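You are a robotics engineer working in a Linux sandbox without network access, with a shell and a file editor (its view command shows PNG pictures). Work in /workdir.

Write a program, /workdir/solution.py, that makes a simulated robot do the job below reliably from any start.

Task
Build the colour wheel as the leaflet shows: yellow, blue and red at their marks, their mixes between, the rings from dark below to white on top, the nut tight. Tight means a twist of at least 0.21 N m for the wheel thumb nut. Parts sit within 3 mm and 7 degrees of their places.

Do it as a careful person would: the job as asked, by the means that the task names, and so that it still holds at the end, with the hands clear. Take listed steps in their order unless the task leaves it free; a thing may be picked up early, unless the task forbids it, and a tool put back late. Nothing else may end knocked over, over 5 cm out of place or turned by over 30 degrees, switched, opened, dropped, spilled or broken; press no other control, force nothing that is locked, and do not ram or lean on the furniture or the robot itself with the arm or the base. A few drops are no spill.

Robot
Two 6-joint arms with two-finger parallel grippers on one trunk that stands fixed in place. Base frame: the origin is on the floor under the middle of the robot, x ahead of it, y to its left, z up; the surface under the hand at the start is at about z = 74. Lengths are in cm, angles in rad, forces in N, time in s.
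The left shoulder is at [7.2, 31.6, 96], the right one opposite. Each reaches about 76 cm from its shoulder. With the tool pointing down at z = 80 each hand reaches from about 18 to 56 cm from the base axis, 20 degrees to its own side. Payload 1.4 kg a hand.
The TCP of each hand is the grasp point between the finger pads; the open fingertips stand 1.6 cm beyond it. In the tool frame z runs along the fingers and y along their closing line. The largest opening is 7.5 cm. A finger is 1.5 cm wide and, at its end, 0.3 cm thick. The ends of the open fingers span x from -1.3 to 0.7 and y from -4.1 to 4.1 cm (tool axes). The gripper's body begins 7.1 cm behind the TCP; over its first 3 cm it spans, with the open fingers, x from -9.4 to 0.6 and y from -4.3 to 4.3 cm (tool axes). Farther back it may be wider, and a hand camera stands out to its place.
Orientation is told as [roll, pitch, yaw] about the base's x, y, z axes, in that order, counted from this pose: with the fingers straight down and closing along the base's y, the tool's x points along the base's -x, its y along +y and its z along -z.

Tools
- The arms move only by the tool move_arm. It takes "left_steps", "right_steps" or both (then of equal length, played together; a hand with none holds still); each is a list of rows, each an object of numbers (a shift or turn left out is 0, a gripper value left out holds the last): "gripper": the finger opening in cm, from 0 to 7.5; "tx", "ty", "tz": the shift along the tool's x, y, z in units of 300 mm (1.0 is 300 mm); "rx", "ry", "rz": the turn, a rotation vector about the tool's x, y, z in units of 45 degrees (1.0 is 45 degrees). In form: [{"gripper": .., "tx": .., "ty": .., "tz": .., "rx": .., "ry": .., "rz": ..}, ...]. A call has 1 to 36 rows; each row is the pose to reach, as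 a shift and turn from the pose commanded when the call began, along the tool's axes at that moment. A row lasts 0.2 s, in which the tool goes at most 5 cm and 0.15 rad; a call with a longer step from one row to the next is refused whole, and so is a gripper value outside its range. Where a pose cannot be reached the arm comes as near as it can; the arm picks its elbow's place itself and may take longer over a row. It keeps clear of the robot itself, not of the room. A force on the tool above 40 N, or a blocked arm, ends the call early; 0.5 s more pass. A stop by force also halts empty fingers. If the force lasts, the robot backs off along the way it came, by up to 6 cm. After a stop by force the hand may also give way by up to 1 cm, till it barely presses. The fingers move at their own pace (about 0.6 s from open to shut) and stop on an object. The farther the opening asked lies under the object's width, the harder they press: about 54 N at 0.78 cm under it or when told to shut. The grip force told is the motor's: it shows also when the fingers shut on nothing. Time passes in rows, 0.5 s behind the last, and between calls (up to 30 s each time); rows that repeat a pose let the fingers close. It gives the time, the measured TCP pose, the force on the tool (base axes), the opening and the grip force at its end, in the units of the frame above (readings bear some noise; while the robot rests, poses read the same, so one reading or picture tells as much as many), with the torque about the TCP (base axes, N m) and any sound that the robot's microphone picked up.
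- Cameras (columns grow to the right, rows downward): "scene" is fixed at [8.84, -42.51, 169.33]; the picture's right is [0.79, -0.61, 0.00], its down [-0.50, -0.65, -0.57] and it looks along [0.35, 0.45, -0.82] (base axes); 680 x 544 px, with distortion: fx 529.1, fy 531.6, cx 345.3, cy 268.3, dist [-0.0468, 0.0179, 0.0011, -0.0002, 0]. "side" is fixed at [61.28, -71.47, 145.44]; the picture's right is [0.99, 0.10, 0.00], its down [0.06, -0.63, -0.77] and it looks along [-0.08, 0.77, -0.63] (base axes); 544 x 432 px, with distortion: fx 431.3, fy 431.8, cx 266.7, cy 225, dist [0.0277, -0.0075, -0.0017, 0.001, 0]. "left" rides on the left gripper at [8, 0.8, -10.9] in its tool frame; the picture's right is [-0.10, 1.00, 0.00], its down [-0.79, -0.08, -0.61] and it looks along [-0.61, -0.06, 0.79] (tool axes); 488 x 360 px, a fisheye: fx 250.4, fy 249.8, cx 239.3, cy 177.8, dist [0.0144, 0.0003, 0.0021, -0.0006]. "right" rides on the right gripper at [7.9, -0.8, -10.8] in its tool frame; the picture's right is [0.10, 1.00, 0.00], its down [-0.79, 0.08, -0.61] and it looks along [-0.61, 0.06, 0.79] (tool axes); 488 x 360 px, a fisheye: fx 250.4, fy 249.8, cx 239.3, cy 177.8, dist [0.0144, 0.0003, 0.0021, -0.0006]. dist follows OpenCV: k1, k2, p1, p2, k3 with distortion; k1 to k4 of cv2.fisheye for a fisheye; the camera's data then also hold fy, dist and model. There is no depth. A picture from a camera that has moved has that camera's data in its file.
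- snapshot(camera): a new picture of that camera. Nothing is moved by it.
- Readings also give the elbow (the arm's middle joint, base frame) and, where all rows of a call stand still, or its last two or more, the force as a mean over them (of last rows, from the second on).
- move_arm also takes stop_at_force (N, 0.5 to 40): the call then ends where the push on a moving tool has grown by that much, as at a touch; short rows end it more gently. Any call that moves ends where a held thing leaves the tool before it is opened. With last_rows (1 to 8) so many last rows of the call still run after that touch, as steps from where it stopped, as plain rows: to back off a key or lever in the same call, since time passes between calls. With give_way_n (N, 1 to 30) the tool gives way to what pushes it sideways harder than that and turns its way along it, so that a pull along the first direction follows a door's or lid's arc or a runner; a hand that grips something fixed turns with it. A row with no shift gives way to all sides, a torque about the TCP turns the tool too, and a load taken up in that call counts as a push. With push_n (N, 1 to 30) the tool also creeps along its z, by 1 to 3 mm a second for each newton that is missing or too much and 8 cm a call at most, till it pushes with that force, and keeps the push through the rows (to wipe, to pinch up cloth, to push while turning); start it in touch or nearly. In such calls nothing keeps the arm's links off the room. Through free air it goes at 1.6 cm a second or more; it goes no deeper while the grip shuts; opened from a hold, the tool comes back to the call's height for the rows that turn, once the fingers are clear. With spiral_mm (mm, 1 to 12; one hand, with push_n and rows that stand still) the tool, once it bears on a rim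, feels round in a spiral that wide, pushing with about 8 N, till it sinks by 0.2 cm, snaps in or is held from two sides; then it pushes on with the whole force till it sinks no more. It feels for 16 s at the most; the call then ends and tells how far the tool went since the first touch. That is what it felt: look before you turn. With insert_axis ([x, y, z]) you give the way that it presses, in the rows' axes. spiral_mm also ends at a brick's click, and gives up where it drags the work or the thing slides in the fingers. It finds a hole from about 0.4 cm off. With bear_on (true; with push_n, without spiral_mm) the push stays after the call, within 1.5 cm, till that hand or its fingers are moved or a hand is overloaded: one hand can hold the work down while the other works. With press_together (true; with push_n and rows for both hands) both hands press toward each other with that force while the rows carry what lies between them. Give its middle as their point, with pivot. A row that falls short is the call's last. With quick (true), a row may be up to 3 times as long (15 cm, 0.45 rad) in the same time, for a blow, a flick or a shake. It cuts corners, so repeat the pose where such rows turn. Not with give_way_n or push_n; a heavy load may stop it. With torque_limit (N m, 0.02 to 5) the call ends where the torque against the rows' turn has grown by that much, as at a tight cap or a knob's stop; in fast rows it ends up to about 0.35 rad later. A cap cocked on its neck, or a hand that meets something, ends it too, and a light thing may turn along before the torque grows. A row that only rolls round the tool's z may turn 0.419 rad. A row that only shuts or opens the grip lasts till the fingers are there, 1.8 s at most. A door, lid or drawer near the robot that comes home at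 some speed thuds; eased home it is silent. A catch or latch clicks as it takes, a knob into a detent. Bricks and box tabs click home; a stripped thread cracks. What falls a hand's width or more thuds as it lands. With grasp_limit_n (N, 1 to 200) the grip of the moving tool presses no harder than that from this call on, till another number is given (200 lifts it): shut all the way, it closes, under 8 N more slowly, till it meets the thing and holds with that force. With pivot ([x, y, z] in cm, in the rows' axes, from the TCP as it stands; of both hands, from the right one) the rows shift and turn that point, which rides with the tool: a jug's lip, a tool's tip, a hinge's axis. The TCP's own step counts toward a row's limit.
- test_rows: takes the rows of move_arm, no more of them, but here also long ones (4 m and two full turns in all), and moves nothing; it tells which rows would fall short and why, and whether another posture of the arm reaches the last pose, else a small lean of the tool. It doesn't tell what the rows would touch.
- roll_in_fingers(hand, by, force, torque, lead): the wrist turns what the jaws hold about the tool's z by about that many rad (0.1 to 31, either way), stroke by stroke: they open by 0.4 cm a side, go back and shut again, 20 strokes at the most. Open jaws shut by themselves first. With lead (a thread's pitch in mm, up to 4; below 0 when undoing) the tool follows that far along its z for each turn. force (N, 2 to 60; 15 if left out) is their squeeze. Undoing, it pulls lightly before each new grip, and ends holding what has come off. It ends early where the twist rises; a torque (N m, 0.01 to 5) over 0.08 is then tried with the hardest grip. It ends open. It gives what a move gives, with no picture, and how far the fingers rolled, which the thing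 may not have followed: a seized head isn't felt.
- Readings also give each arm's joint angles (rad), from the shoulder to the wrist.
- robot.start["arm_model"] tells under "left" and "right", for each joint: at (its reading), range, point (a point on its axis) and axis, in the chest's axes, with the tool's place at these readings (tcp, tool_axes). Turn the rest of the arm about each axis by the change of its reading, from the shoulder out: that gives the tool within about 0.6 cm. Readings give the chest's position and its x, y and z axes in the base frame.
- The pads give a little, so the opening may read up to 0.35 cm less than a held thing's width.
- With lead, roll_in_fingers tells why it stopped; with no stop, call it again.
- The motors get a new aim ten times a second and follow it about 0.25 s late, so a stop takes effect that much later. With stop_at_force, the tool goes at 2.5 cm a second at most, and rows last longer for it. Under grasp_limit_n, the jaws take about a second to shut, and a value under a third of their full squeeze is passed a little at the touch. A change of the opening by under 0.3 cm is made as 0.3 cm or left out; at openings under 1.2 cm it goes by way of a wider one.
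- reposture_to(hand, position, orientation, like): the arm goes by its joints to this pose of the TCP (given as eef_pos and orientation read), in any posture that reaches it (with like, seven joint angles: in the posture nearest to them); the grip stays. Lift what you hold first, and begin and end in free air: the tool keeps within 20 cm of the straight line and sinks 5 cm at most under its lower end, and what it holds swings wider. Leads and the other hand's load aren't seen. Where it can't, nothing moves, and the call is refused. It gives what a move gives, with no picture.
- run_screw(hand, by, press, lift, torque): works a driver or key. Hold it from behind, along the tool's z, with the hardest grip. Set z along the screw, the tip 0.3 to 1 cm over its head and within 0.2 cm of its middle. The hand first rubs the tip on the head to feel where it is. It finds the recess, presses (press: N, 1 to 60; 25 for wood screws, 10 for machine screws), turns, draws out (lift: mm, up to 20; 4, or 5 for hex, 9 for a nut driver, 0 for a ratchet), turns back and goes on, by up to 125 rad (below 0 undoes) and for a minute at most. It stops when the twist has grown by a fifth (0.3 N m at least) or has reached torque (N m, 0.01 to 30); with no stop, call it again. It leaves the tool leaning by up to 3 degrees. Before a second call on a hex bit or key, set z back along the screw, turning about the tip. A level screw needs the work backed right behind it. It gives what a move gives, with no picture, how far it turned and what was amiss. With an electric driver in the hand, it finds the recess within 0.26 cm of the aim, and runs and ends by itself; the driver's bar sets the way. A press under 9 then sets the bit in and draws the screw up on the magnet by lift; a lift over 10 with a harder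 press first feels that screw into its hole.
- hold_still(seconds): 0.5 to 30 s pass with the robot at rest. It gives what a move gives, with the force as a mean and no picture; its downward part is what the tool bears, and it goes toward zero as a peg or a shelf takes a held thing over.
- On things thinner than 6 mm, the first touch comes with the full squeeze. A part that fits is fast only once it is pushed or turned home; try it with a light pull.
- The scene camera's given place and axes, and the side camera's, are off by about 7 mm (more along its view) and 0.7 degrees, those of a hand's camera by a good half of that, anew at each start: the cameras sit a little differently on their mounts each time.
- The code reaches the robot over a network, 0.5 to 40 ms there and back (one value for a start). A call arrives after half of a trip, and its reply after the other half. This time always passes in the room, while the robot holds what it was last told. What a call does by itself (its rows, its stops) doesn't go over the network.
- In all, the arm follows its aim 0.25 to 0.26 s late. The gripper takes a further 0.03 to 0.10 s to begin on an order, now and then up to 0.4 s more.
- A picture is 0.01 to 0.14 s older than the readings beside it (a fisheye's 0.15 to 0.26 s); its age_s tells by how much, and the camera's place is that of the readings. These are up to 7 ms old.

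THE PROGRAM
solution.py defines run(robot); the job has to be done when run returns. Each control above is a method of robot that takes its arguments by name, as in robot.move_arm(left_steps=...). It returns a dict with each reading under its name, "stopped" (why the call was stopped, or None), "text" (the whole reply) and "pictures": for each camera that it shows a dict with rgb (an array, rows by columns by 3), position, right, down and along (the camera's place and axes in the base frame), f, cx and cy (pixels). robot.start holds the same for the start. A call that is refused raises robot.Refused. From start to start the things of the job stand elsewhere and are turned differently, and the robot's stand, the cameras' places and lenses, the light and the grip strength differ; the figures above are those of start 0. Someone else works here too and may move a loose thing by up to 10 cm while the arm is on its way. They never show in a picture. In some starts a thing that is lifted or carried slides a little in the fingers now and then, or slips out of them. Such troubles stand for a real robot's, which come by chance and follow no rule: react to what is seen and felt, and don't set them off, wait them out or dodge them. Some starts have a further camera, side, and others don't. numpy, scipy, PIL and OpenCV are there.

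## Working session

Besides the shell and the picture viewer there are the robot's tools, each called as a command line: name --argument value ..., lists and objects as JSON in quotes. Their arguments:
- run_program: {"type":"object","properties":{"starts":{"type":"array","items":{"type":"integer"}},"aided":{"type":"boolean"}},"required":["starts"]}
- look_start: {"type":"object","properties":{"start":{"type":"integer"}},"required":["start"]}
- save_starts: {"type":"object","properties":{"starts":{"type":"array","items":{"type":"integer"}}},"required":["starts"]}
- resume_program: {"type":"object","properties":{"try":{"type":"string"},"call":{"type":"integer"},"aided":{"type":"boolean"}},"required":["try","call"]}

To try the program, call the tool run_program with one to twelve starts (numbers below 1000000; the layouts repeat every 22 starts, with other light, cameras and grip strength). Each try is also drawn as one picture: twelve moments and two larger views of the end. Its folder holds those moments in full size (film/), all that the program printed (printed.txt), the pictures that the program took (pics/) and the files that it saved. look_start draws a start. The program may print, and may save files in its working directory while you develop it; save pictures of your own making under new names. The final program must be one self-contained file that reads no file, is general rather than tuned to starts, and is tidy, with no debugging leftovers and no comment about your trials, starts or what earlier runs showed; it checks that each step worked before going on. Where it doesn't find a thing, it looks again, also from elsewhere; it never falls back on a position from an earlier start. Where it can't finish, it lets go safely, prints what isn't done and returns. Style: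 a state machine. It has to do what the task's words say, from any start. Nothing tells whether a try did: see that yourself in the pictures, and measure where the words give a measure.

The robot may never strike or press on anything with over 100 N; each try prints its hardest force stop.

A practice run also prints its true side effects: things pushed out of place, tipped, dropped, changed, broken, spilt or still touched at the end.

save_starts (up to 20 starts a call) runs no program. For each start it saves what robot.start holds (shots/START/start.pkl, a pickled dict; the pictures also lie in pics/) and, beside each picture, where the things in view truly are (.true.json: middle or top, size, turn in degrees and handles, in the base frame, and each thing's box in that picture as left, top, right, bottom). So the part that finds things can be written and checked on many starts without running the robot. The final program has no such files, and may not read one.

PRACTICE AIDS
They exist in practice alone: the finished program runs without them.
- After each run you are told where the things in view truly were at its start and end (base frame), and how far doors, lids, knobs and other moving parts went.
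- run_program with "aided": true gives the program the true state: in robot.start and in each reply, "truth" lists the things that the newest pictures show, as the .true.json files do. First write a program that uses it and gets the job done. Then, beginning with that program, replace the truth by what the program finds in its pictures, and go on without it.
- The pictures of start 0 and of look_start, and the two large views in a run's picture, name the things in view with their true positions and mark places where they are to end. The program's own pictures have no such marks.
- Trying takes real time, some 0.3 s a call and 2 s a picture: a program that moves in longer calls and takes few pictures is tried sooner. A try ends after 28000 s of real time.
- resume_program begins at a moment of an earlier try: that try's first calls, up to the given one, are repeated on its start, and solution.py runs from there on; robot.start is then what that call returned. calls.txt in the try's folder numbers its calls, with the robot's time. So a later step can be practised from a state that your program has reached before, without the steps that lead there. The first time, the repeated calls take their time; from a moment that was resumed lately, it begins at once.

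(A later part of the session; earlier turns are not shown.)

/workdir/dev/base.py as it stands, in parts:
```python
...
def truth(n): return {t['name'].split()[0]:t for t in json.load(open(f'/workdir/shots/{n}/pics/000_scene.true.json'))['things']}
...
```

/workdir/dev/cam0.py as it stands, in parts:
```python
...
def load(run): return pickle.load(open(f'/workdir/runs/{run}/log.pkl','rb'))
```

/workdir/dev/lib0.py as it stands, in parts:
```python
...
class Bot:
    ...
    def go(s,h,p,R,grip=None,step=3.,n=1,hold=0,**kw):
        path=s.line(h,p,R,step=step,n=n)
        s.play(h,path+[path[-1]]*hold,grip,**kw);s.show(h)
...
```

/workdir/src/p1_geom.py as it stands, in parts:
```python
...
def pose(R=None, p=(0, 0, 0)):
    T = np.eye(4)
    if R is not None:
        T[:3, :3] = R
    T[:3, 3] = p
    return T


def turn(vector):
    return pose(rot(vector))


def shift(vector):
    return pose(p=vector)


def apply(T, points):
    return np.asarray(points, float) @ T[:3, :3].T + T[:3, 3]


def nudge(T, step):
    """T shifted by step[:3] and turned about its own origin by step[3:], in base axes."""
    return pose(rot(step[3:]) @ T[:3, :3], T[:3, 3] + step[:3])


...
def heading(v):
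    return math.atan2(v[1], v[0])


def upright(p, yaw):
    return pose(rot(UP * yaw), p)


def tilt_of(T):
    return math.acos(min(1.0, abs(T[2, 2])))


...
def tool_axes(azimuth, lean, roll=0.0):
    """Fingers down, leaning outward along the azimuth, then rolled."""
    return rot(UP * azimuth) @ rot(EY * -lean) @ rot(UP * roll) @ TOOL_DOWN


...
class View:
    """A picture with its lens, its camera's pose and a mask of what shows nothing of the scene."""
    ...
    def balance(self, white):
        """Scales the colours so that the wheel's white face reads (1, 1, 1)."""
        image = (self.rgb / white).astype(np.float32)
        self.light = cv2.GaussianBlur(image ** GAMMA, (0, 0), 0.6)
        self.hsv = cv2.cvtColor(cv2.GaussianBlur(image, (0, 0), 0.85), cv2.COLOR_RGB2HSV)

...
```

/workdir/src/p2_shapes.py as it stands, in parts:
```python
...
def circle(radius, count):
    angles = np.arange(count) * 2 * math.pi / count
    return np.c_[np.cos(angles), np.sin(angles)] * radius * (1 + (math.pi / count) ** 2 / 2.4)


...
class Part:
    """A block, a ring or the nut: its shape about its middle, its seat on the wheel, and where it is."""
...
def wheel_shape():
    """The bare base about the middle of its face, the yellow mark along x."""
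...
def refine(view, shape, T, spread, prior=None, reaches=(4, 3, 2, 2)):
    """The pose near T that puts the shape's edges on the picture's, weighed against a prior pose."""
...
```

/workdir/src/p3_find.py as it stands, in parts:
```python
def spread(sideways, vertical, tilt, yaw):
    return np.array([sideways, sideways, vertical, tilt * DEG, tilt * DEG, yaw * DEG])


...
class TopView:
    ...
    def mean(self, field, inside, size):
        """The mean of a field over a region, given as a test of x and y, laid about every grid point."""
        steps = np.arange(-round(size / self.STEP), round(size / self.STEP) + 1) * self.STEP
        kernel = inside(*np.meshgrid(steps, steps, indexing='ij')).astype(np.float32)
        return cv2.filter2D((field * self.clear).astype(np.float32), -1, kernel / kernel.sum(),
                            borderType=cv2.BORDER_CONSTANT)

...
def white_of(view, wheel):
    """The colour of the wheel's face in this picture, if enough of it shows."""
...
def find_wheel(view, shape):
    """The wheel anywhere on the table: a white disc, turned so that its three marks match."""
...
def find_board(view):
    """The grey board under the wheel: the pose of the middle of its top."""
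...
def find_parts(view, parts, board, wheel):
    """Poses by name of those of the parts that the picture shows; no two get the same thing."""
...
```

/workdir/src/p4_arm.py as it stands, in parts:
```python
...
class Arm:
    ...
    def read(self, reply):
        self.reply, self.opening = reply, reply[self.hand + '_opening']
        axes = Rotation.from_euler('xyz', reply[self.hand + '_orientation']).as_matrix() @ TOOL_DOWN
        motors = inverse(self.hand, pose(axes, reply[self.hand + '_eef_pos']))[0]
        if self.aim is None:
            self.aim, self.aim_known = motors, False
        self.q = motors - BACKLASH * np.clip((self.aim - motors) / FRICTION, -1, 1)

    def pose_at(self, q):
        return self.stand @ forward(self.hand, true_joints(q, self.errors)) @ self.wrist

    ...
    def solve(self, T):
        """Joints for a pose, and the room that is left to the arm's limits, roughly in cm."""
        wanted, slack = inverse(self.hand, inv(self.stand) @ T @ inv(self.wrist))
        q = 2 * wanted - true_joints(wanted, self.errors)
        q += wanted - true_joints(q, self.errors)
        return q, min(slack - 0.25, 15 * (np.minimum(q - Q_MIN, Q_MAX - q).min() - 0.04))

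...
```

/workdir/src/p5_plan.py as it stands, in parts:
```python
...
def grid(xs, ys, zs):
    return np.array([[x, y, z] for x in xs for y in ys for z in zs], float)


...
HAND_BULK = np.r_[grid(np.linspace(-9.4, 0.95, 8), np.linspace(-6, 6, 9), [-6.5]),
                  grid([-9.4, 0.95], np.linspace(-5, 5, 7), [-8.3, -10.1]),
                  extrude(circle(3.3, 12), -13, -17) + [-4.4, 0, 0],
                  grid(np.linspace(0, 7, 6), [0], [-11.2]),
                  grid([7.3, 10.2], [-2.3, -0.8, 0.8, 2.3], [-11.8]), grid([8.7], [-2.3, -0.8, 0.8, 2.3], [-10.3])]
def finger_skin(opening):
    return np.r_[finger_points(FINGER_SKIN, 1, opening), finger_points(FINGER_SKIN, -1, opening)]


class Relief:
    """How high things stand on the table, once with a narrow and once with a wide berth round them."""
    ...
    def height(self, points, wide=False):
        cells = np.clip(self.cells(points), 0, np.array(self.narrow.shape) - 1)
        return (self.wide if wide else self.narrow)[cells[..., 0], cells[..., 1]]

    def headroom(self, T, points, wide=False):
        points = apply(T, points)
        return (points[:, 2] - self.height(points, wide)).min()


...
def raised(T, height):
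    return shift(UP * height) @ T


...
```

```bash
cd /workdir; cat src/p4_arm.py; cat src/p5_plan.py; cat dev/base.py
```

```text
# ---------------------------------------------------------------------------- the arms

STIFFNESS = np.array([80, 80, 80, 40, 10, 10])                  # N m/rad
FRICTION = np.array([6, 27, 18, 22, 18, 16]) / 1000             # how far a moving joint trails its aim
BACKLASH = np.array([0.16, 0.11, 0.03, 0.2, 0.22, 0.25]) * DEG
SMALLEST_STEP = np.array([0.5, 0.6, 0.6, 1.2, 1.5, 3]) / 1000
# What the readings miss: joint offsets, sag under weight, the stand's pose, the tool's pose.
ERROR_MEAN = np.r_[np.array([0, 0.5, 0, -1, 0, 0, 0, 0.02, -0.03, 0.24, -0.1, 0]) * DEG,
                   0.2, 0, -0.1, 0, -0.5 * DEG, 0, 0, 0, -0.1, 0, 0, 0]
ERROR_SPREAD = np.r_[np.array([1.5, 1.5, 1.5, 3, 3, 3, 0.01, 0.04, 0.04, 0.25, 0.2, 0.01]) * DEG,
                     spread(1, 0.3, 0.3, 0.5), spread(0.06, 0.08, 0.3, 0.3)]


class Interrupted(Exception):
    """A move ended early, or can't be made."""


def true_joints(q, errors):
    fore = q[1] + q[2] - math.pi / 2
    wrist = fore + q[3] - math.pi / 2
    on_wrist = -1.3 * math.sin(wrist) * math.sin(q[4])
    on_elbow = on_wrist + 5.5 * math.cos(fore - 0.2)
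    weight = [0, on_elbow + 8 * math.sin(q[1]), on_elbow, on_wrist, -math.cos(wrist) * math.cos(q[4]), 0]
    return q + errors[:6] + errors[6:12] * weight


def eased(count):
    t = np.arange(1, count + 1) / count
    return t * t * (3 - 2 * t)


class Arm:
    """One arm. Its joints are soft and stick, so each aim leads the wanted angle by the joint's friction."""

    def __init__(self, robot, hand):
        self.robot, self.hand = robot, hand
        self.mount, self.white = nominal_mount(hand), None
        self.lead = np.array([FRICTION, FRICTION]) + BACKLASH
        self.aim = None
        self.set_errors(ERROR_MEAN)
        self.read(robot.start)

    def set_errors(self, errors):
        self.errors = errors
        self.stand, self.wrist = nudge(np.eye(4), errors[12:18]), nudge(np.eye(4), errors[18:])

    def read(self, reply):
        self.reply, self.opening = reply, reply[self.hand + '_opening']
        axes = Rotation.from_euler('xyz', reply[self.hand + '_orientation']).as_matrix() @ TOOL_DOWN
        motors = inverse(self.hand, pose(axes, reply[self.hand + '_eef_pos']))[0]
        if self.aim is None:
            self.aim, self.aim_known = motors, False
        self.q = motors - BACKLASH * np.clip((self.aim - motors) / FRICTION, -1, 1)

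    def pose_at(self, q):
        return self.stand @ forward(self.hand, true_joints(q, self.errors)) @ self.wrist

    @property
    def T(self):
        return self.pose_at(self.q)

    def solve(self, T):
        """Joints for a pose, and the room that is left to the arm's limits, roughly in cm."""
        wanted, slack = inverse(self.hand, inv(self.stand) @ T @ inv(self.wrist))
        q = 2 * wanted - true_joints(wanted, self.errors)
        q += wanted - true_joints(q, self.errors)
        return q, min(slack - 0.25, 15 * (np.minimum(q - Q_MIN, Q_MAX - q).min() - 0.04))

    def resync(self):
        """After a stop the commanded pose is unknown; this sets it to where the arm stands."""
        T = forward(self.hand, self.q)
        angles = Rotation.from_matrix(T[:3, :3] @ TOOL_DOWN).as_euler('xyz')
        try:
            reply = self.robot.reposture_to(hand=self.hand, position=T[:3, 3].tolist(), orientation=angles.tolist())
        except self.robot.Refused:
            return
        self.aim, self.aim_known = self.q, not reply['stopped']
        self.read(reply)

    def command(self, aims, opening=None, **options):
        """Sends the aims as rows, with further rows between any that lie too far apart."""
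        rows, last = [], self.aim
        for aim in aims:
            step = offset(forward(self.hand, aim), forward(self.hand, last))
            count = math.ceil(max(norm(step[:3]) / 4.6, norm(step[3:]) / 0.14, 1e-9))
            rows += [last + (aim - last) * (k + 1) / count for k in range(count)]
            last = aim
        for first in range(0, len(rows), 36):
            origin, steps = inv(forward(self.hand, self.aim)), []
            for aim in rows[first:first + 36]:
                T = origin @ forward(self.hand, aim)
                values = np.r_[T[:3, 3] / 30, rotvec(T[:3, :3]) / (45 * DEG)].tolist()
                steps.append(dict(zip(('tx', 'ty', 'tz', 'rx', 'ry', 'rz'), values)))
                if opening is not None:
                    steps[-1]['gripper'] = float(np.clip(opening, 0, 7.5))
            reply = self.robot.move_arm(**{self.hand + '_steps': steps}, **options)
            self.aim = None if reply['stopped'] else aim
            self.read(reply)
            if reply['stopped']:
                raise Interrupted(reply['stopped'])

    def follow(self, path, opening=None, force=None, twist=(0, 0, 0), **options):
        """Takes the joints along a path. With force (N, base axes) the tool is in touch and pushes with it."""
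        start, at, sense, aims = self.q, self.q, np.zeros(6), []
        aim = np.clip(self.aim, at - self.lead[1], at + self.lead[0])
        turned_at = at
        for q in path:
            moving = abs(q - at) > SMALLEST_STEP
            new_sense = np.where(moving, np.sign(q - at), sense)
            turned_at = np.where(new_sense != sense, at, turned_at)
            moving |= (q - at) * sense > 0
            sense, at = new_sense, np.where(moving, q, at)
            aim = np.where(moving, q + np.where(sense > 0, self.lead[0], -self.lead[1]), aim)
            load = 0 if force is None else jacobian(self.hand, q).T @ np.r_[np.divide(force, 100), twist] / STIFFNESS
            aims.append(np.clip(aim + load, np.maximum(Q_MIN + 0.005, [-9, -9, 0.3, -9, -9, -9]), Q_MAX - 0.005))
        self.command(aims + aims[-1:], opening, **options)
        if force is None:
            self.learn_friction(sense, (self.q - turned_at) * sense > SMALLEST_STEP, abs(at - start) > 0.15)

    def learn_friction(self, sense, moved, fast):
        trail = (self.aim - self.q) * sense
        for side, driven in enumerate((sense > 0, sense < 0)):
            lead = self.lead[side]
            seen = np.where(moved, lead + (trail - lead) * np.where(fast, 0.4, 1.0),
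                            np.maximum(lead, trail + 0.06 * FRICTION))
            self.lead[side] = np.where(driven, np.clip(seen, 0.2 * FRICTION, 2.2 * FRICTION + BACKLASH), lead)

    def leg(self, a, b):
        """An eased path from one set of joint angles to another."""
        step = offset(self.pose_at(b), self.pose_at(a))
        count = math.ceil(1.5 * max(norm(step[:3]) / 3.8, norm(step[3:]) / 0.125, abs(b - a).max() / 0.125) + 1)
        return [a + (b - a) * share for share in eased(count)]

    def line(self, goal, pace):
        """An eased straight path to a pose, at about pace cm a row."""
        start = self.T
        step = offset(goal, start)
        count = math.ceil(max(norm(step[:3]) / pace, norm(step[3:]) / 0.06) + 1)
        return [self.solve(nudge(start, step * share))[0] for share in eased(count)]

    def slide(self, goal, within=None, pace=1.2, **options):
        """Straight to a pose; with within, corrected until the readings say that it is so near."""
        self.follow(self.line(goal, pace), **options)
        for _ in range(0 if within is None else 3):
            miss = offset(goal, self.T)
            if norm(miss[:3]) < within and norm(miss[3:]) < within / 7:
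                break
            self.follow([self.solve(goal)[0]])

    def grip(self, opening, rows=4):
        self.command([self.aim] * rows, opening)

    def look(self, masked=True):
        view = View(self.robot.snapshot(camera=self.hand)['pictures'][self.hand])
        if self.white is not None:
            view.balance(self.white)
        view.T = self.mount
        if masked:
            view.cover(PALM, 3)
            for side in (1, -1):
                for points in (FINGER_TIP, FINGER_ROOT):
                    view.cover(finger_points(points, side, self.opening), 2)
        view.T = self.T @ self.mount
        return view

    def find_fingers(self):
        """Learns where the hand camera really sits, from the outline of the open fingers."""
        view = self.look(masked=False)
        view.T = self.mount
        fit = refine(view, finger_shape(self.opening), np.eye(4), spread(0.3, 0.3, 1.5, 1.5), reaches=(16, 10, 6, 3, 2))
        if fit.support > 0.75:
            self.mount = inv(fit.T) @ self.mount
        return fit.support > 0.75

    def calibrate(self, sightings):
        """Fits the arm's errors to pairs of joint angles and the pose in which the tool truly was."""
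        def misfit(errors):
            self.set_errors(errors)
            misses = [offset(self.pose_at(q), T) / spread(0.12, 0.12, 0.25, 0.25) for q, T in sightings]
            return np.r_[np.ravel(misses), (errors - ERROR_MEAN) / ERROR_SPREAD]

        self.set_errors(least_squares(misfit, self.errors, x_scale=ERROR_SPREAD, loss='soft_l1', f_scale=2,
                                      max_nfev=8).x)


# ---------------------------------------------------------------------------- room to move, and grasps

def grid(xs, ys, zs):
    return np.array([[x, y, z] for x in xs for y in ys for z in zs], float)


FINGER_SKIN = np.array([[x, y, z] for z, thick in ((1.62, 0.2), (1, 0.3), (0.3, 0.4), (-0.5, 0.5), (-1.5, 0.7),
                                                   (-2.7, 1.2), (-4, 1.7), (-5.5, 2.4))
                        for x in np.linspace(0.85 * z - 1.8, 0.87, round(4 - 0.7 * z)) for y in (0.05, thick)])
HAND_BULK = np.r_[grid(np.linspace(-9.4, 0.95, 8), np.linspace(-6, 6, 9), [-6.5]),
                  grid([-9.4, 0.95], np.linspace(-5, 5, 7), [-8.3, -10.1]),
                  extrude(circle(3.3, 12), -13, -17) + [-4.4, 0, 0],
                  grid(np.linspace(0, 7, 6), [0], [-11.2]),
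                  grid([7.3, 10.2], [-2.3, -0.8, 0.8, 2.3], [-11.8]), grid([8.7], [-2.3, -0.8, 0.8, 2.3], [-10.3])]


def finger_skin(opening):
    return np.r_[finger_points(FINGER_SKIN, 1, opening), finger_points(FINGER_SKIN, -1, opening)]


class Relief:
    """How high things stand on the table, once with a narrow and once with a wide berth round them."""
    STEP, CORNER = 0.2, np.array([10.0, -85.0])

    def __init__(self, board, wheel, parts):
        self.narrow = np.full((400, 850), TABLE_Z, np.float32)
        self.add(apply(board, extrude(oblong(0, *BOARD_HALF), 0, 0)))
        self.add(apply(board, extrude(oblong(BOARD_HALF[0] + 12, 7.5, 27), 0, 35)))       # the leaflet on its stand
        self.add(extrude(oblong(0, 17, 45), 0, 91))                                       # the robot's own stand
        self.add(apply(wheel, extrude(circle(DISC_RADIUS, 24), 0, 0)))
        self.add(apply(wheel, extrude(circle(0.6, 8), 0, POST_HEIGHT)))
        for index in range(12):
            self.add(apply(wheel @ turn(UP * index * 30 * DEG), extrude(oblong(PEG_RADIUS, 0.8, 0.4), 0, PEG_HEIGHT)))
        for part in parts:
            self.add(apply(wheel @ part.seat if part.fitted else part.T, part.corners))
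        self.wide = cv2.dilate(self.narrow, cv2.getStructuringElement(cv2.MORPH_ELLIPSE, (13, 13)))

    def cells(self, points):
        return ((points[..., :2] - self.CORNER) / self.STEP).round().astype(np.int32)

    def add(self, points):
        mask = np.zeros(self.narrow.shape, np.uint8)
        cv2.fillConvexPoly(mask, cv2.convexHull(np.ascontiguousarray(self.cells(points)[:, ::-1])), 1)
        np.maximum(self.narrow, points[:, 2].max(), out=self.narrow, where=mask > 0)

    def height(self, points, wide=False):
        cells = np.clip(self.cells(points), 0, np.array(self.narrow.shape) - 1)
        return (self.wide if wide else self.narrow)[cells[..., 0], cells[..., 1]]

    def headroom(self, T, points, wide=False):
        points = apply(T, points)
        return (points[:, 2] - self.height(points, wide)).min()


Grasp = namedtuple('Grasp', 'T width square cost')      # T: the tool in the part's axes; square: fit for the seat


def pinch(part, direction, lean, along=0.0, gap=0.4):
    """The tool in a part's axes: facing along direction, leaning, its lowest corner gap above the part's foot."""
    R = tool_axes(direction, lean)
    lowest = (FINGER_TIP @ R.T)[:, 2].min()
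    middle = R @ [-0.2, 0, 0.5]
    place = rot(UP * direction) @ [along, 0, 0] - middle * [1, 1, 0] + UP * (gap - part.height / 2 - lowest)
    return pose(R, place)


def grasps(part):
    """Ways to hold a part. A block goes on its peg only when held by its inner and outer face."""
    found = []
    for degrees in range(-15, 51, 5):
        lean, cost = degrees * DEG, ((degrees - 10) / 25) ** 2
        if part.round:
            found += [Grasp(pinch(part, k * 15 * DEG, lean, gap=0.3), part.width, True, cost) for k in range(24)]
            continue
        across = 2 * abs(part.corners[:, 1]).mean()
        for side in (1, -1):
            for along in (0, 0.4, -0.4):
                found.append(Grasp(pinch(part, side * 90 * DEG, lean, along), part.width, True, cost + 2 * abs(along)))
            for along in (0, 0.6, -0.6):
                found.append(Grasp(pinch(part, (side - 1) * 90 * DEG, lean, along),
                                   across + 2 * WEDGE * (side * along + 0.9), False, cost + 1 + abs(along)))
    return found


def raised(T, height):
    return shift(UP * height) @ T


def strain(arm, T, rise):
    """A cost for working at a pose and above it: small in the middle of the arm's range, infinite outside."""
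    room = arm.solve(T)[1]
    if room > 0:
        room = min(room, arm.solve(raised(T, rise))[1])
    return 0.8 / (room + 0.25) if room > 0.1 else math.inf


def pick_opening(relief, T, grasp):
    """The opening with which the hand can come down on a part without touching anything else, if there is one."""
    if relief.headroom(T, HAND_BULK, wide=True) < 0.4:
        return None
    for spare in (1.8, 1.3, 0.9):
        opening = min(7.5, grasp.width + spare)
        if min(relief.headroom(T, finger_skin(width)) for width in (opening + 0.5, grasp.width + 0.3)) > 0.1:
            return opening
    return None
import glob
for f in sorted(glob.glob('/workdir/src/p[0-9]*.py')): exec(compile(open(f).read(),f,'exec'))
import pickle,json,time,sys
from PIL import Image
np.set_printoptions(precision=2,suppress=True,linewidth=170)
def readT(r,h): return pose(Rotation.from_euler('xyz',r[h+'_orientation']).as_matrix()@TOOL_DOWN,r[h+'_eef_pos'])
def loadlog(run): return pickle.load(open(f'/workdir/runs/{run}/log.pkl','rb'))
def truth(n): return {t['name'].split()[0]:t for t in json.load(open(f'/workdir/shots/{n}/pics/000_scene.true.json'))['things']}
def draw(v,items,sc=2,box=None,dim=True):
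    im=cv2.resize(v.rgb,None,fx=sc,fy=sc,interpolation=cv2.INTER_CUBIC)
    if dim: im[cv2.resize(v.blind,None,fx=sc,fy=sc)>0]//=2
    for sh,T in items:
        e=sh.seen(apply(inv(T),v.eye))
        for u,k in zip(v.project(apply(T,e['point'])),e['kind']):
            cv2.circle(im,tuple(((u+.5)*sc-.5).round().astype(int).tolist()),1,[(0,255,0),(255,0,255),(0,255,255),(255,0,0),(0,0,255)][k],-1)
    return im
def mont(ims,cols,out='/workdir/v/a.png'):
    h=max(i.shape[0] for i in ims);w=max(i.shape[1] for i in ims);W=np.zeros((h*((len(ims)+cols-1)//cols),w*cols,3),np.uint8)
    for k,i in enumerate(ims): W[h*(k//cols):h*(k//cols)+i.shape[0],w*(k%cols):w*(k%cols)+i.shape[1]]=i
    Image.fromarray(W).save(out)
def crop(im,uv,sc,half=110):
    p=cv2.copyMakeBorder(im,600,600,600,600,cv2.BORDER_CONSTANT);x,y=(np.clip(uv*sc,-300,np.array(im.shape[1::-1])+300)+600).astype(int);return p[y-half:y+half,x-half:x+half].copy()
def label(im,t): cv2.putText(im,t,(2,13),0,.45,(255,255,255),3);cv2.putText(im,t,(2,13),0,.45,(0,0,0),1);return im
```

View /workdir/start0/pics/000_scene.png

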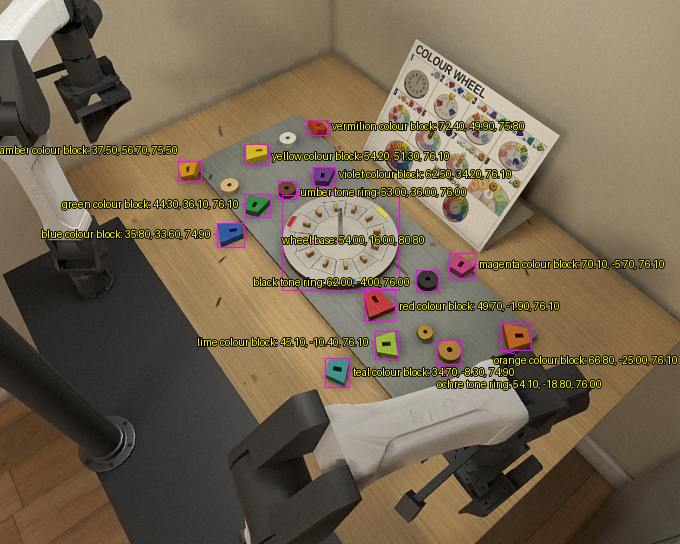

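```bash
cd /workdir; cat dev/t12.py; cat dev/t14.py; cat dev/e5.py; cat dev/lib0.py | head -150; ls runs/006_start0; cat runs/006_start0/calls.txt | head -30
```

```text
exec(open('base.py').read())
WS=wheel_shape();ims=[];cols={}
for n in range(int(sys.argv[1]),20,2):
    s=pickle.load(open(f'/workdir/shots/{n}/start.pkl','rb'));tr=truth(n);v=View(s['pictures']['scene']);t=time.time()
    f=find_wheel(v,WS);v.balance(white_of(v,f.T));f=refine(v,WS,f.T,spread(1,1,.8,5),upright([*f.T[:2,3],DISC_Z],heading(f.T[:3,0])))
    W=upright([*tr['wheel']['centre'][:2],DISC_Z],0);v.T=W@inv(f.T)@v.T
    b=find_board(v);P=[Part(k) for k in LEAFLET_ORDER];R=find_parts(v,P,b.T,W);t=time.time()-t
    bad=[];er=[]
    for p in P:
        if p.name not in R: bad.append('-'+p.name);continue
        sc,T=R[p.name];cols.setdefault(p.name,[]).append(face_colour(v,p,T))
        if p.name in tr:
            q=tr[p.name];d=T[:3,3]-q['centre'];ye=wrap(heading(T[:3,0])-(q['yaw']+90)*DEG)/DEG*(not p.round);er.append(norm(d))
            if norm(d)>1.5 or abs(ye)>15 or sc<.5: bad.append(f'{p.name}:{norm(d):.1f},{ye:.0f},{sc:.2f}')
        else: bad.append(f'{p.name[0]}{(T[:2,3]-W[:2,3]).round().astype(int)}{sc:.2f}')
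    print(n,f'{f.support:.2f} b{b.support:.2f}',offset(b.T,W)[[0,1,5]],f'{t:.1f}s e{np.median(er):.2f}',*bad)
    if n in(0,15): ims.append(draw(v,[(WS,W),(Shape([loop(oblong(0, *BOARD_HALF), 0, 1.5, BORDER)]),b.T)]+[(p.shape,R[p.name][1]) for p in P if p.name in R],2))
for k in('sand','white','nut'): print(k,np.percentile(cols[k],[0,50,100],axis=0).T.ravel())
mont(ims,1,f'/workdir/v/a{sys.argv[1]}.png')
exec(open('base.py').read())
import os
WS=wheel_shape()
if not os.path.exists('cal3.pkl'):
  C={}
  for run,n in (('005_start1',1),('005_start4',4),('005_start9',9)):
    W=shift(truth(n)['wheel']['centre'][:2]+[DISC_Z]);mount={}
    for h in SIDE:
      L=[l for l in loadlog(run) if l['tag']=='cal' and l['cam']==h];F=[]
      for l in L[::4]:
        v=View(l['pic']);v.T=nominal_mount(h);f=refine(v,finger_shape(7.5),np.eye(4),spread(.3,.3,1.5,1.5),reaches=(14,9,5,3,2));F.append(offset(inv(f.T)@v.T,v.T))
      print(run,h,np.median(F,0)/[1,1,1,DEG,DEG,DEG],np.std(F,0)/[1,1,1,DEG,DEG,DEG]);M=nudge(nominal_mount(h),np.median(F,0));O=[]
      for l in L:
        v=View(l['pic']);Tt=readT(l['last'],h);v.T=M
        for s in(1,-1):
            for P in (FINGER_TIP,FINGER_ROOT): v.cover(finger_points(P,s,7.5),2)
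        v.cover(PALM,3);v.T=Tt@M;f=track_wheel(v,WS,W,1.2);q=inverse(h,Tt)[0]
        if f.support>.45: O.append((q,inverse(h,pose(l['cmd'][1],l['cmd'][0]))[0]-q,W@inv(f.T)@Tt))
      C[n,h]=O
  pickle.dump(C,open('cal3.pkl','wb'))
C=pickle.load(open('cal3.pkl','rb'))
LEAD=np.array([6,27,18,22,18,16])/1000
def grav(q):
    fore=q[1]+q[2]-math.pi/2;wr=fore+q[3]-math.pi/2
    t3=-math.sin(wr)*math.sin(q[4])*1.3;t2=t3+math.cos(fore-.2)*5.5
    return np.array([0,t2+math.sin(q[1])*8,t2,t3,-math.cos(wr)*math.cos(q[4]),0])
def model(h,x,q,e): return nudge(np.eye(4),x[18:24])@forward(h,q+x[:6]+x[6:12]*grav(q)+x[12:18]*np.clip(e/LEAD,-1,1)+x[30:36]*(q-[0,.5,1.4,.9,1.57,0]))@nudge(np.eye(4),x[24:30])
def fit(h,O,mu,sg):
    return least_squares(lambda x:np.r_[np.ravel([offset(model(h,x,q,e),T)/np.r_[[.1]*3,[.25*DEG]*3] for q,e,T in O]),(x-mu)/sg],mu,x_scale=sg).x
sg=np.r_[[3*DEG]*6,np.array([.01,.1,.1,.3,.3,.01])*DEG,[.3*DEG]*6,[.3]*3,[.3*DEG]*3,[.2]*3,[.5*DEG]*3,[.01]*6];X=[]
for (n,h),O in C.items():
    x=fit(h,O,np.zeros(36),sg);X.append(x);r=np.array([offset(model(h,x,q,e),T) for q,e,T in O]);print(n,h,len(O),r.std(0)/[1,1,1,DEG,DEG,DEG])
X=np.array(X);U=np.r_[[DEG]*18,1,1,1,DEG,DEG,DEG,1,1,1,DEG,DEG,DEG,[.01]*6]
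for k,nm in enumerate('off grav back world tool scale'.split()): print(nm,(X.mean(0)/U)[6*k:6*k+6],(X.std(0)/U)[6*k:6*k+6])
mu=X.mean(0);mu[:6]=0;mu[18:]=0
for name,s2 in (('all',sg),('noscale',np.r_[sg[:30],[1e-6]*6]),('tightback',np.r_[sg[:12],[.06*DEG]*6,sg[18:]])):
  for N in (8,12):
    R=[]
    for (n,h),O in C.items():
        idx=np.linspace(0,len(O)-1,N).astype(int);x=fit(h,[O[i] for i in idx],mu,s2);R+=[offset(model(h,x,q,e),T) for i,(q,e,T) in enumerate(O) if i not in idx]
    print(name,N,np.sqrt(np.mean(np.square(R),0))/[1,1,1,DEG,DEG,DEG])
# stiffness check
A=[];B=[]
for l in loadlog('005_start1')+loadlog('005_start4'):
    if l['tag']=='cal':
        h=l['cam'];q=inverse(h,readT(l['last'],h))[0];J=jacobian(h,q);A.append(inverse(h,pose(l['cmd'][1],l['cmd'][0]))[0]-q);B.append(J.T@np.r_[np.array(l['last'][h+'_ft_force'])/100,l['last'][h+'_torque']])
A=np.array(A);B=np.array(B);print('K',(A*B).sum(0)/(A*A).sum(0),[round(np.corrcoef(A[:,i],B[:,i])[0,1],2) for i in range(6)])
def run(robot):
    b=Bot(robot)
    for h,sg in (('left',1),('right',-1)):
        p=np.array([30,30*sg,92.])
        b.r=robot.reposture_to(hand=h,position=list(p),orientation=[0,0,0]);b.cmd[h]=(p,R0.copy())
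        b.go(h,[25,30*sg,84],toolR(0,-.45),hold=1)
        for op in (7.5,5,2.5,0):
            b.go(h,*b.cmd[h],grip=op,hold=5);b.snap(h,'fing')
        b.go(h,p,R0,grip=7.5)
    if abs(robot.start['left_eef_pos'][0]-18.75)<.05:
        b.go('right',[36,-12,90],toolR(np.pi/2,1.0))
        for az in (0,-np.pi/2,np.pi/2,np.pi/4):
            b.go('left',[36,12,92],toolR(az,0),hold=1);b.snap('right','see');b.snap('side','see')
        b.go('left',[36,12,92],toolR(0,0),grip=0,hold=4);b.snap('right','see')
        b.go('left',[36,12,92],toolR(np.pi/2,0),grip=0,hold=4);b.snap('right','see')
    b.save()
import math, time, pickle
import numpy as np, cv2
from scipy.spatial.transform import Rotation as Rot
np.set_printoptions(precision=3,suppress=True,linewidth=170)
R0=np.diag([-1.,1.,-1.]); UP=np.array([0,0,1.])
def rv(v): return Rot.from_rotvec(np.asarray(v,float)).as_matrix()
def vr(R): return Rot.from_matrix(R).as_rotvec()
def Rz(a): return rv([0,0,a])
def Ry(a): return rv([0,a,0])
def Rx(a): return rv([a,0,0])
def unit(v): return np.asarray(v,float)/np.linalg.norm(v)
def wrap(a): return (a+np.pi)%(2*np.pi)-np.pi
D=np.pi/180
SH={'left':np.array([6.,30.,96.]),'right':np.array([6.,-30.,96.])}
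LO=np.array([-2.583,-1.536,0.035,-1.536,0.035,-2.059]);HI=np.array([3.019,2.059,3.054,1.536,3.107,2.059])
L1=26.4;L2=math.hypot(24.5,6);B2=math.atan2(6,24.5)
def toolR(az,lean,roll=0.):
    return Rz(az)@Ry(-lean)@Rz(roll)@R0
def fk(h,q):
    """q: azimuth, shoulder, elbow, wrist pitch, wrist swing, roll (right arm signs)"""
    A=Rz(q[0]);p=SH[h]+A@[2,0,0]
    p=p+A@Ry(q[1])@[0,0,L1]
    A2=A@Ry(q[1]+q[2]-np.pi/2);p=p+A2@[24.5,0,6]
    A3=A@Ry(q[1]+q[2]+q[3]-np.pi);p=p+A3@[0,0,-7.4]
    A4=A3@Rx(-(q[4]-np.pi/2))@Rz(-q[5])
    return p+A4@[-4.4,0,-16.63],A4@R0
def qof(h,j):
    j=np.array(j,float)[[0,1,3,4,5,6]]
    if h=='left': j=j*[-1,1,1,1,-1,-1]+[0,0,0,0,np.pi,0]
    return j
def jof(h,q):
    q=np.array(q,float)
    if h=='left': q=q*[-1,1,1,1,-1,-1]+[0,0,0,0,np.pi,0]
    return [q[0],q[1],0.,q[2],q[3],q[4],q[5]]
def ik(h,p,R):
    W=np.asarray(p)-R@[4.4,0,16.63]-SH[h]
    az=math.atan2(W[1],W[0]);A=Rz(az);W=A.T@W;M=A.T@R@R0
    z=M[:,2];pit=math.atan2(z[0],z[2]);sw=math.asin(np.clip(z[1],-1,1))
    N=(Ry(pit)@Rx(-sw)).T@M;roll=-math.atan2(N[1,0],N[0,0])
    J=W+Ry(pit)@[0,0,7.4]-[2,0,0];d=math.hypot(J[0],J[2])
    slack=L1+L2-d;d=min(d,L1+L2-1e-9)
    e=math.acos(np.clip((d*d-L1*L1-L2*L2)/(2*L1*L2),-1,1))
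    s=math.atan2(J[0],J[2])-math.atan2(L2*math.sin(e),L1+L2*math.cos(e))
    q2=e+B2
    return np.array([az,s,q2,pit+np.pi-s-q2,sw+np.pi/2,roll]),slack
def margin(h,p,R):
    q,sl=ik(h,p,R)
    return min((q-LO)[1:].min(),(HI-q)[1:].min()),sl
class Bot:
    def __init__(s,robot):
        s.robot=robot;s.r=robot.start;s.log=[];s.n=0
        s.cmd={h:s.pose(h) for h in SH}
    def pose(s,h,r=None):
        r=r or s.r
        return np.array(r[h+'_eef_pos'],float),Rot.from_euler('xyz',r[h+'_orientation']).as_matrix()@R0
    def rows(s,h,path,grip=None):
        p0,Rc=s.cmd[h];out=[]
        for p,R in path:
            t=Rc.T@(p-p0)/30;w=vr(Rc.T@R)/(np.pi/4)
            row=dict(tx=t[0],ty=t[1],tz=t[2],rx=w[0],ry=w[1],rz=w[2])
            row={k:float(v) for k,v in row.items()}
            if grip is not None: row['gripper']=float(grip)
            out.append(row)
        return out
    def line(s,h,p,R,step=3.,rstep=.12,n=1):
        p0,Rc=s.cmd[h];w=vr(Rc.T@R);p=np.asarray(p,float)
        n=max(n,int(np.ceil(max(np.linalg.norm(p-p0)/step,np.linalg.norm(w)/rstep))))
        return [(p0+(p-p0)*k/n,Rc@rv(w*k/n)) for k in range(1,n+1)]
    def play(s,h,path,grip=None,**kw):
        while path:
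            part,path=path[:36],path[36:]
            s.r=s.robot.move_arm(**{h+'_steps':s.rows(h,part,grip)},**kw)
            s.cmd[h]=part[-1]
            if s.r['stopped']:
                print('STOP',s.r['stopped']);break
        return s.r
    def go(s,h,p,R,grip=None,step=3.,n=1,hold=0,**kw):
        path=s.line(h,p,R,step=step,n=n)
        s.play(h,path+[path[-1]]*hold,grip,**kw);s.show(h)
    def show(s,h):
        p,R=s.pose(h);pc,Rc=s.cmd[h]
        print(f"t={s.r['t']:.1f}",h,'p',p,'err',p-pc,'rerr',vr(R@Rc.T)/D,'F',s.r[h+'_ft_force'],'T',s.r[h+'_torque'],'op',s.r[h+'_opening'],s.r[h+'_finger_force'],'q',qof(h,s.r[h+'_joint angles']))
    def snap(s,c,tag=''):
        r=s.robot.snapshot(camera=c);pic=r['pictures'][c]
        s.log.append(dict(tag=tag,cam=c,pic=dict(pic),r={k:v for k,v in r.items() if k!='pictures'},last={k:v for k,v in s.r.items() if k!='pictures'}))
        return pic
    def save(s): pickle.dump(s.log,open('log.pkl','wb'))
calls.txt
film
film.png
log.pkl
pics
printed.txt
solution.py
1 1.4 s reposture_to
2 2.9 s move_arm
3 4.7 s move_arm
4 4.7 s snapshot
5 6.6 s move_arm
6 6.7 s snapshot
7 8.8 s move_arm
8 8.8 s snapshot
9 10.8 s move_arm
10 10.8 s snapshot
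11 12.2 s move_arm
12 13.1 s reposture_to
13 14.6 s move_arm
14 16.3 s move_arm
15 16.4 s snapshot
16 18.3 s move_arm
17 18.3 s snapshot
18 20.3 s move_arm
19 20.3 s snapshot
20 22.3 s move_arm
21 22.3 s snapshot
22 23.7 s move_arm
23 27.4 s move_arm
24 29.5 s move_arm
25 29.6 s snapshot
26 29.6 s snapshot
27 33.1 s move_arm
28 33.2 s snapshot
29 33.2 s snapshot
30 39.4 s move_arm
```

```bash
cd /workdir; python - <<'E'
s=open('src/p5_plan.py').read()
i=s.index("Grasp = namedtuple")
s=s[:i]+'''def raised(T, height):
    return shift(UP * height) @ T


def route(arm, relief, goal, points):
    """The lowest way to a pose, up, across and down, on which these points of the hand clear everything."""
    start, end = arm.T, arm.solve(goal)[0]
    for level in min(start[2, 3], goal[2, 3]) + np.array([0, 2.5, 5, 8, 12, 17, 23]):
        a, b = (arm.solve(raised(T, level - T[2, 3]))[0] if level > T[2, 3] + 0.5 else q
                for T, q in ((start, arm.q), (goal, end)))
        if all(relief.headroom(arm.pose_at(q), points, wide=True) > 1.3
               for q in np.linspace(a, b, 3 * len(arm.leg(a, b)))):
            break
    stops = [arm.q, a, b, end]
    return [q for a, b in zip(stops, stops[1:]) if a is not b for q in arm.leg(a, b)]


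def facing(arm, target, spot, lean, roll=0.0):
    """The tool's pose in which the target lies at a spot given in tool axes."""
    R = tool_axes(heading(target - SHOULDER[arm.hand]), lean * DEG, roll * DEG)
    return pose(R, target - R @ spot)


def viewpoints(arm, relief, target, distances=(12, 17, 24, 34)):
    """Poses from which the hand camera sees a place, the nearest and steepest first."""
    for distance in distances:
        for lean in (5, 15, 25, 35, 45, -10):
            T = facing(arm, target, [4.5 - distance / 8, 0, distance], lean)
            if arm.solve(T)[1] > 1 and relief.headroom(T, np.r_[finger_skin(7.5), HAND_BULK], wide=True) > 1.5:
                yield T


Grasp = namedtuple('Grasp', 'T width final cost')       # T: the tool in the part's axes; final: good for the seat
Plan = namedtuple('Plan', 'cost arm grasp opening stop')    # stop: where the part is set down on its way, if it is


def pinch(part, direction, lean, along=0.0, gap=0.4):
    """The tool in a part's axes: facing along direction, leaning, its lowest corner gap above the part's foot."""
    R = tool_axes(direction, lean)
    lowest = (FINGER_TIP @ R.T)[:, 2].min()
    middle = R @ [0, 0, 0.8]
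    place = rot(UP * direction) @ [along, 0, 0] - middle * [1, 1, 0] + UP * (gap - part.height / 2 - lowest)
    return pose(R, place)


def grasps(part):
    """Ways to hold a part. A block is fitted held by its inner and outer face, the nut with the fingers upright."""
    found = []
    for degrees in range(-15, 56, 5):
        lean, cost = degrees * DEG, ((degrees - 10) / 25) ** 2
        if part.round:
            found += [Grasp(pinch(part, k * 15 * DEG, lean, gap=0.3), part.width, part.name != 'nut' or not degrees,
                            cost) for k in range(24)]
            continue
        across = 2 * abs(part.corners[:, 1]).mean()
        for side in (1, -1):
            for along in (0, 0.5, -0.5):
                found.append(Grasp(pinch(part, side * 90 * DEG, lean, along), part.width, True, cost + 2 * abs(along)))
            for along in (0, 0.7, -0.7):
                found.append(Grasp(pinch(part, (side - 1) * 90 * DEG, lean, along),
                                   across + 2 * WEDGE * (side * along + 0.9), False, cost + 1 + abs(along)))
    return found


def strain(arm, T, rise=3.0):
    """A cost for working at a pose and above it: small in the middle of the arm's range, infinite outside."""
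    q, room = arm.solve(T)
    if room > 0.1:
        room = min(room, arm.solve(raised(T, rise))[1])
    return 0.8 / (room + 0.25) + 0.15 * (q[4] - math.pi / 2) ** 2 + 0.05 * q[5] ** 2 if room > 0.1 else math.inf


def free_opening(relief, T, width, spares=(1.8, 1.3, 0.9)):
    """The opening with which the hand can stand round a part without touching anything else, if there is one."""
    if relief.headroom(T, HAND_BULK, wide=True) > 0.4:
        for spare in spares:
            opening = min(7.5, width + spare)
            if min(relief.headroom(T, finger_skin(gap)) for gap in (opening + 0.4, width + 0.2)) > 0.1:
                return opening
    return None


def seating(arm, relief, wheel, part, hold, width):
    """The cost of bringing a part to its seat with the tool at hold, and the part's pose on the wheel when let go."""
    if not part.round:
        T = wheel @ part.seat @ hold
        cost = strain(arm, T)
        return (cost if cost < math.inf and free_opening(relief, T, width, (0.6,)) else math.inf), part.seat
    seats = [turn(UP * k * 15 * DEG) @ part.seat for k in range(24)]
    rise = POST_HEIGHT + 2.5 - part.seat[2, 3]
    costs = [strain(arm, wheel @ seat @ hold, rise) for seat in seats]
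    for index in np.argsort(costs)[:4]:
        for fall in np.arange(0, 3.7 if costs[index] < math.inf else 0, 0.4):
            seat = raised(seats[index], fall)
            if relief.headroom(wheel @ seat @ hold, HAND_BULK, wide=True) > 0.5:
                return costs[index] + 0.15 * fall, seat
    return math.inf, part.seat


def picks(options, relief, T, count):
    """The cheapest of some (cost, arm, grasp) with which a part lying at T can be reached."""
    ranked = sorted(((cost + strain(arm, T @ grasp.T), arm, grasp) for cost, arm, grasp in options), key=lambda o: o[0])
    found = []
    for cost, arm, grasp in ranked:
        opening = cost < math.inf and len(found) < count and free_opening(relief, T @ grasp.T, grasp.width)
        if opening:
            found.append(Plan(cost + max(0.0, grasp.width + 1.8 - opening), arm, grasp, opening, None))
    return sorted(found, key=lambda plan: plan.cost)


def clear_places(relief, part):
    """Places on the table or the board with nothing near, where the part could be set down."""
    around = np.c_[np.r_[circle(1.5, 6), circle(3.5, 12), circle(5.5, 20)], np.zeros(38)]
    for place in grid(np.arange(25, 56, 3), np.arange(-36, 49, 4), [0]):
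        floor = relief.height(place + around, wide=True)
        if floor.max() < BOARD_Z + 0.1 and np.ptp(floor) < 0.1 and np.ptp(relief.height(place + around[:18])) < 0.1:
            yield place + UP * (floor.max() + part.height / 2)


def make_plan(arms, relief, wheel, part, shunned):
    """How to get a part to its seat: in one go, or by way of a place where it is taken anew. None: out of reach."""
    options, finals, known = [], [], {}
    for arm in arms:
        for grasp in grasps(part):
            cost = grasp.cost + 3 * sum(norm((part.T @ grasp.T - T)[:3, :3]) < 0.5 for T in shunned)
            options.append((cost, arm, grasp))
            key = (arm.hand, round(grasp.T[2, 2], 4) + (grasp.T[2, 0] > 0) if part.round else len(options))
            if grasp.final and key not in known:
                known[key] = seating(arm, relief, wheel, part, grasp.T, grasp.width)[0]
            if grasp.final and known[key] < math.inf:
                finals.append((cost + known[key], arm, grasp))
    plans = picks(finals, relief, part.T, 4)
    if plans and plans[0].cost < 5:
        return plans[0]
    finals = sorted(finals, key=lambda option: option[0])[:48 if part.round else 8]
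    firsts = picks(options, relief, part.T, 5)
    for first in firsts[:1] + firsts[2::2]:
        shoulders = [SHOULDER[arm.hand] for arm in (first.arm, finals[0][1])] if finals else []
        places = sorted(clear_places(relief, part), key=lambda place: norm(place - part.T[:3, 3]) / 6 +
                        sum(abs(norm((place - shoulder)[:2]) - 42) for shoulder in shoulders))
        for place in places[:12:2]:
            stops = [upright(place, k * 30 * DEG) for k in range(12)]
            costs = [strain(first.arm, stop @ first.grasp.T) for stop in stops]
            for index in np.argsort(costs)[:1 if part.round else 12]:
                if costs[index] < math.inf and free_opening(relief, stops[index] @ first.grasp.T, first.grasp.width):
                    plans += [first._replace(cost=first.cost + costs[index] + second.cost + 3, stop=stops[index])
                              for second in picks(finals, relief, stops[index], 1)]
    return min(plans, key=lambda plan: plan.cost, default=None)
'''
open('src/p5_plan.py','w').write(s)
E
cat > dev/t15.py <<'E'
exec(open('base.py').read())
import os
WS=wheel_shape()
if not os.path.exists('lay.pkl'):
  L={}
  for n in range(20):
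    s=pickle.load(open(f'/workdir/shots/{n}/start.pkl','rb'));tr=truth(n);v=View(s['pictures']['scene'])
    f=find_wheel(v,WS);v.balance(white_of(v,f.T));f=refine(v,WS,f.T,spread(1,1,.8,5),upright([*f.T[:2,3],DISC_Z],heading(f.T[:3,0])))
    W=upright([*tr['wheel']['centre'][:2],DISC_Z],0);v.T=W@inv(f.T)@v.T
    b=find_board(v);P=[Part(k) for k in LEAFLET_ORDER];R=find_parts(v,P,b.T,W);D={}
    for p in P:
        T=R[p.name][1] if p.name in R else None
        if p.name in tr:
            q=tr[p.name];c=np.array(q['centre']);T=upright(c,(q['yaw']+90)*DEG)
            z=c[2]-p.height/2
            if 74.15<z<75.1:
                loc=apply(inv(b.T),c);d=np.array([np.sign(loc[0]),0,0]) if abs(abs(loc[0])-16)<abs(abs(loc[1])-43.2) else np.array([0,np.sign(loc[1]),0])
                for a in np.arange(0,35)*DEG:
                    T2=nudge(T,np.r_[0,0,0,np.cross(UP,d)*a])
                    if apply(T2,p.corners)[:,2].min()<74.02: break
                T=T2
        elif T is not None: T=upright([*T[:2,3],BOARD_Z+p.height/2],0)
        else: T=upright([*(W[:2,3]+{'nut':(-1,-29),'sand':(-10,29),'white':(8,38)}[p.name]),BOARD_Z+p.height/2],0)
        D[p.name]=T
    L[n]=(W,b.T,D)
  pickle.dump(L,open('lay.pkl','wb'))
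L=pickle.load(open('lay.pkl','rb'))
class R: start=pickle.load(open('/workdir/shots/0/start.pkl','rb'))
arms=[Arm(R,h) for h in SIDE]
for n in range(int(sys.argv[1]),20,2):
    W,B,D=L[n];P=[Part(k) for k in LEAFLET_ORDER];W=W.copy();W[0,3]=45;out=[];t=time.time()
    for p in P:p.T=D[p.name]
    gap=min(norm((apply(p.T,p.corners)-(W[:3,3]+EX*s))[:,:2],axis=1).min() for p in P for s in(0,3,6))-13
    for p in P:
        pl=make_plan(arms,Relief(B,W,[o for o in P if o is not p]),W,p,[]);d=min(norm((p.T[:3,3]-s)[:2]) for s in SHOULDER.values())
        out.append(f'[{p.name}!{d:.0f},t{tilt_of(p.T)/DEG:.0f}]' if pl is None else f"{pl.arm.hand[0]}{math.asin(-pl.grasp.T[2,0]*1)/DEG:.0f}{'' if pl.grasp.final else 'x'}{'' if pl.stop is None else '>'}");p.fitted=True
    print(n,f'y{W[1,3]:.0f} gap{gap:.1f} {time.time()-t:.0f}s',*out,flush=True)
E
cd dev; python t15.py 0 > o1; python t15.py 1 > o2; cat o1 o2
```

```text
0 y16 gap2.0 2s r20> l-5 l20 r50> l30> l5 r-5 l10 r40 l10 [vermilion!69,t27] r50x> r40 l15 r40 l10 l35 r15x>
2 y-2 gap4.7 2s r25 l20 l40 [orange!67,t0] l45x> l10> r10 r10> r20> l25 l30x> r50> r30 l20 r15 l20 l25 r-0
4 y6 gap3.2 2s l25 l15> l15> r35> l30x> l30 r10 r15 r25 l10> l35x> r45 r30 l15 r25 l15 l30 [nut!48,t0]
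6 y6 gap2.7 2s r25 l15 l15x> [orange!68,t21] [violet!68,t19] l-5 r10 r5 r10> l10> [vermilion!67,t20] r35> r30 l15 r25 l15 l30 r15x>
8 y6 gap3.2 2s r25 l10 l-5 r45x> [violet!67,t15] l-5 r5 r15 r25 l20 l20 r45> [black!58,t0] [umber!47,t0] [ochre!48,t0] [sand!38,t0] [white!58,t0] [nut!47,t0]
10 y1 gap4.1 2s r10> l15 l10> [orange!64,t0] l45 l10> r10 r15 r5> l20 [vermilion!65,t11] r30> r30 l20 r20 l15 l25 r-0
12 y16 gap3.2 2s l15 l20x> l15 r45> l50x> l-15 l20 r10x> r10x> l15 [vermilion!70,t0] r40x> r40 l15 r40 l10 l30 r15x>
14 y-4 gap2.1 3s r10 l20 l10> [orange!64,t0] [violet!65,t0] l10> r10 r10 r15 l10> l40 r25> r25 l25 r15 r20 l20 r25x>
16 y-4 gap2.9 2s r10 l20 l10> r40x> l45> l10> r10 r10 r25 l15> l45 r30x> r25 l25 r15 l20 l25 r-0
18 y6 gap3.2 2s r25 l15> l25 r35x> l50x> l-5 r10 r15 r25 l15> l40> r45 r30 l15 r25 l15 l30 r15x>
1 y1 gap2.5 2s l5 l15 l10> r25x> l40> r30 r10 r15 r5> l20 l35x> r50x> r30 l20 r20 l15 l25 r-0
3 y6 gap3.2 2s r25 l10 l-0 r45> [violet!68,t18] l25 r35 r15 r25 l10> [vermilion!67,t18] [magenta!55,t26] r30 l15 r25 l15 l30 r15x>
5 y6 gap2.0 2s l35 l15> l-0 r40> [violet!67,t17] l25 r5 r10> r25 l10> [vermilion!65,t0] r45x> r30 l15 r25 l15 l30 r15x>
7 y1 gap4.3 2s r20 l15 l10> r55> l50 l10> r10 r10 r20 l20 l50> r30x> r30 l20 r20 l15 l25 r-0
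9 y11 gap4.9 2s l-10 l10 l20 r40x> l30> l-5 r10 r15 r10> l10> l50x> r45x> r35 l15 r30 l15 l35 r15x>
11 y6 gap1.4 2s r25 l25x> l-0 r25x> [violet!66,t0] l25 r10 r15 r25 l15 l35x> r45> r30 l15 r25 l15 l30 r15x>
13 y16 gap3.2 2s l15 l10 l5 r25x> l45x> l15 r25 r25 l20 l20 [vermilion!70,t0] r40> r40 l15 r40 l10 l35 r15x>
15 y-4 gap4.9 3s r5 l20 l10> r40x> l30 r50 r10 r10 r15 l25 l45x> r40 [black!56,t0] [umber!49,t0] [ochre!48,t0] [sand!38,t0] [white!57,t0] [nut!47,t0]
17 y11 gap4.1 2s l20 l10> l5 r30> [violet!68,t24] l15 r15 r20 r10x> l25 [vermilion!67,t20] r50x> r35 l15 r30 l15 l30 r15x>
19 y-4 gap3.2 2s r15 l25 l10> r50> l40x> l10> r10 r15 r10> l25 l40 r35 r25 l25 r15 l20 l25 r-0
```

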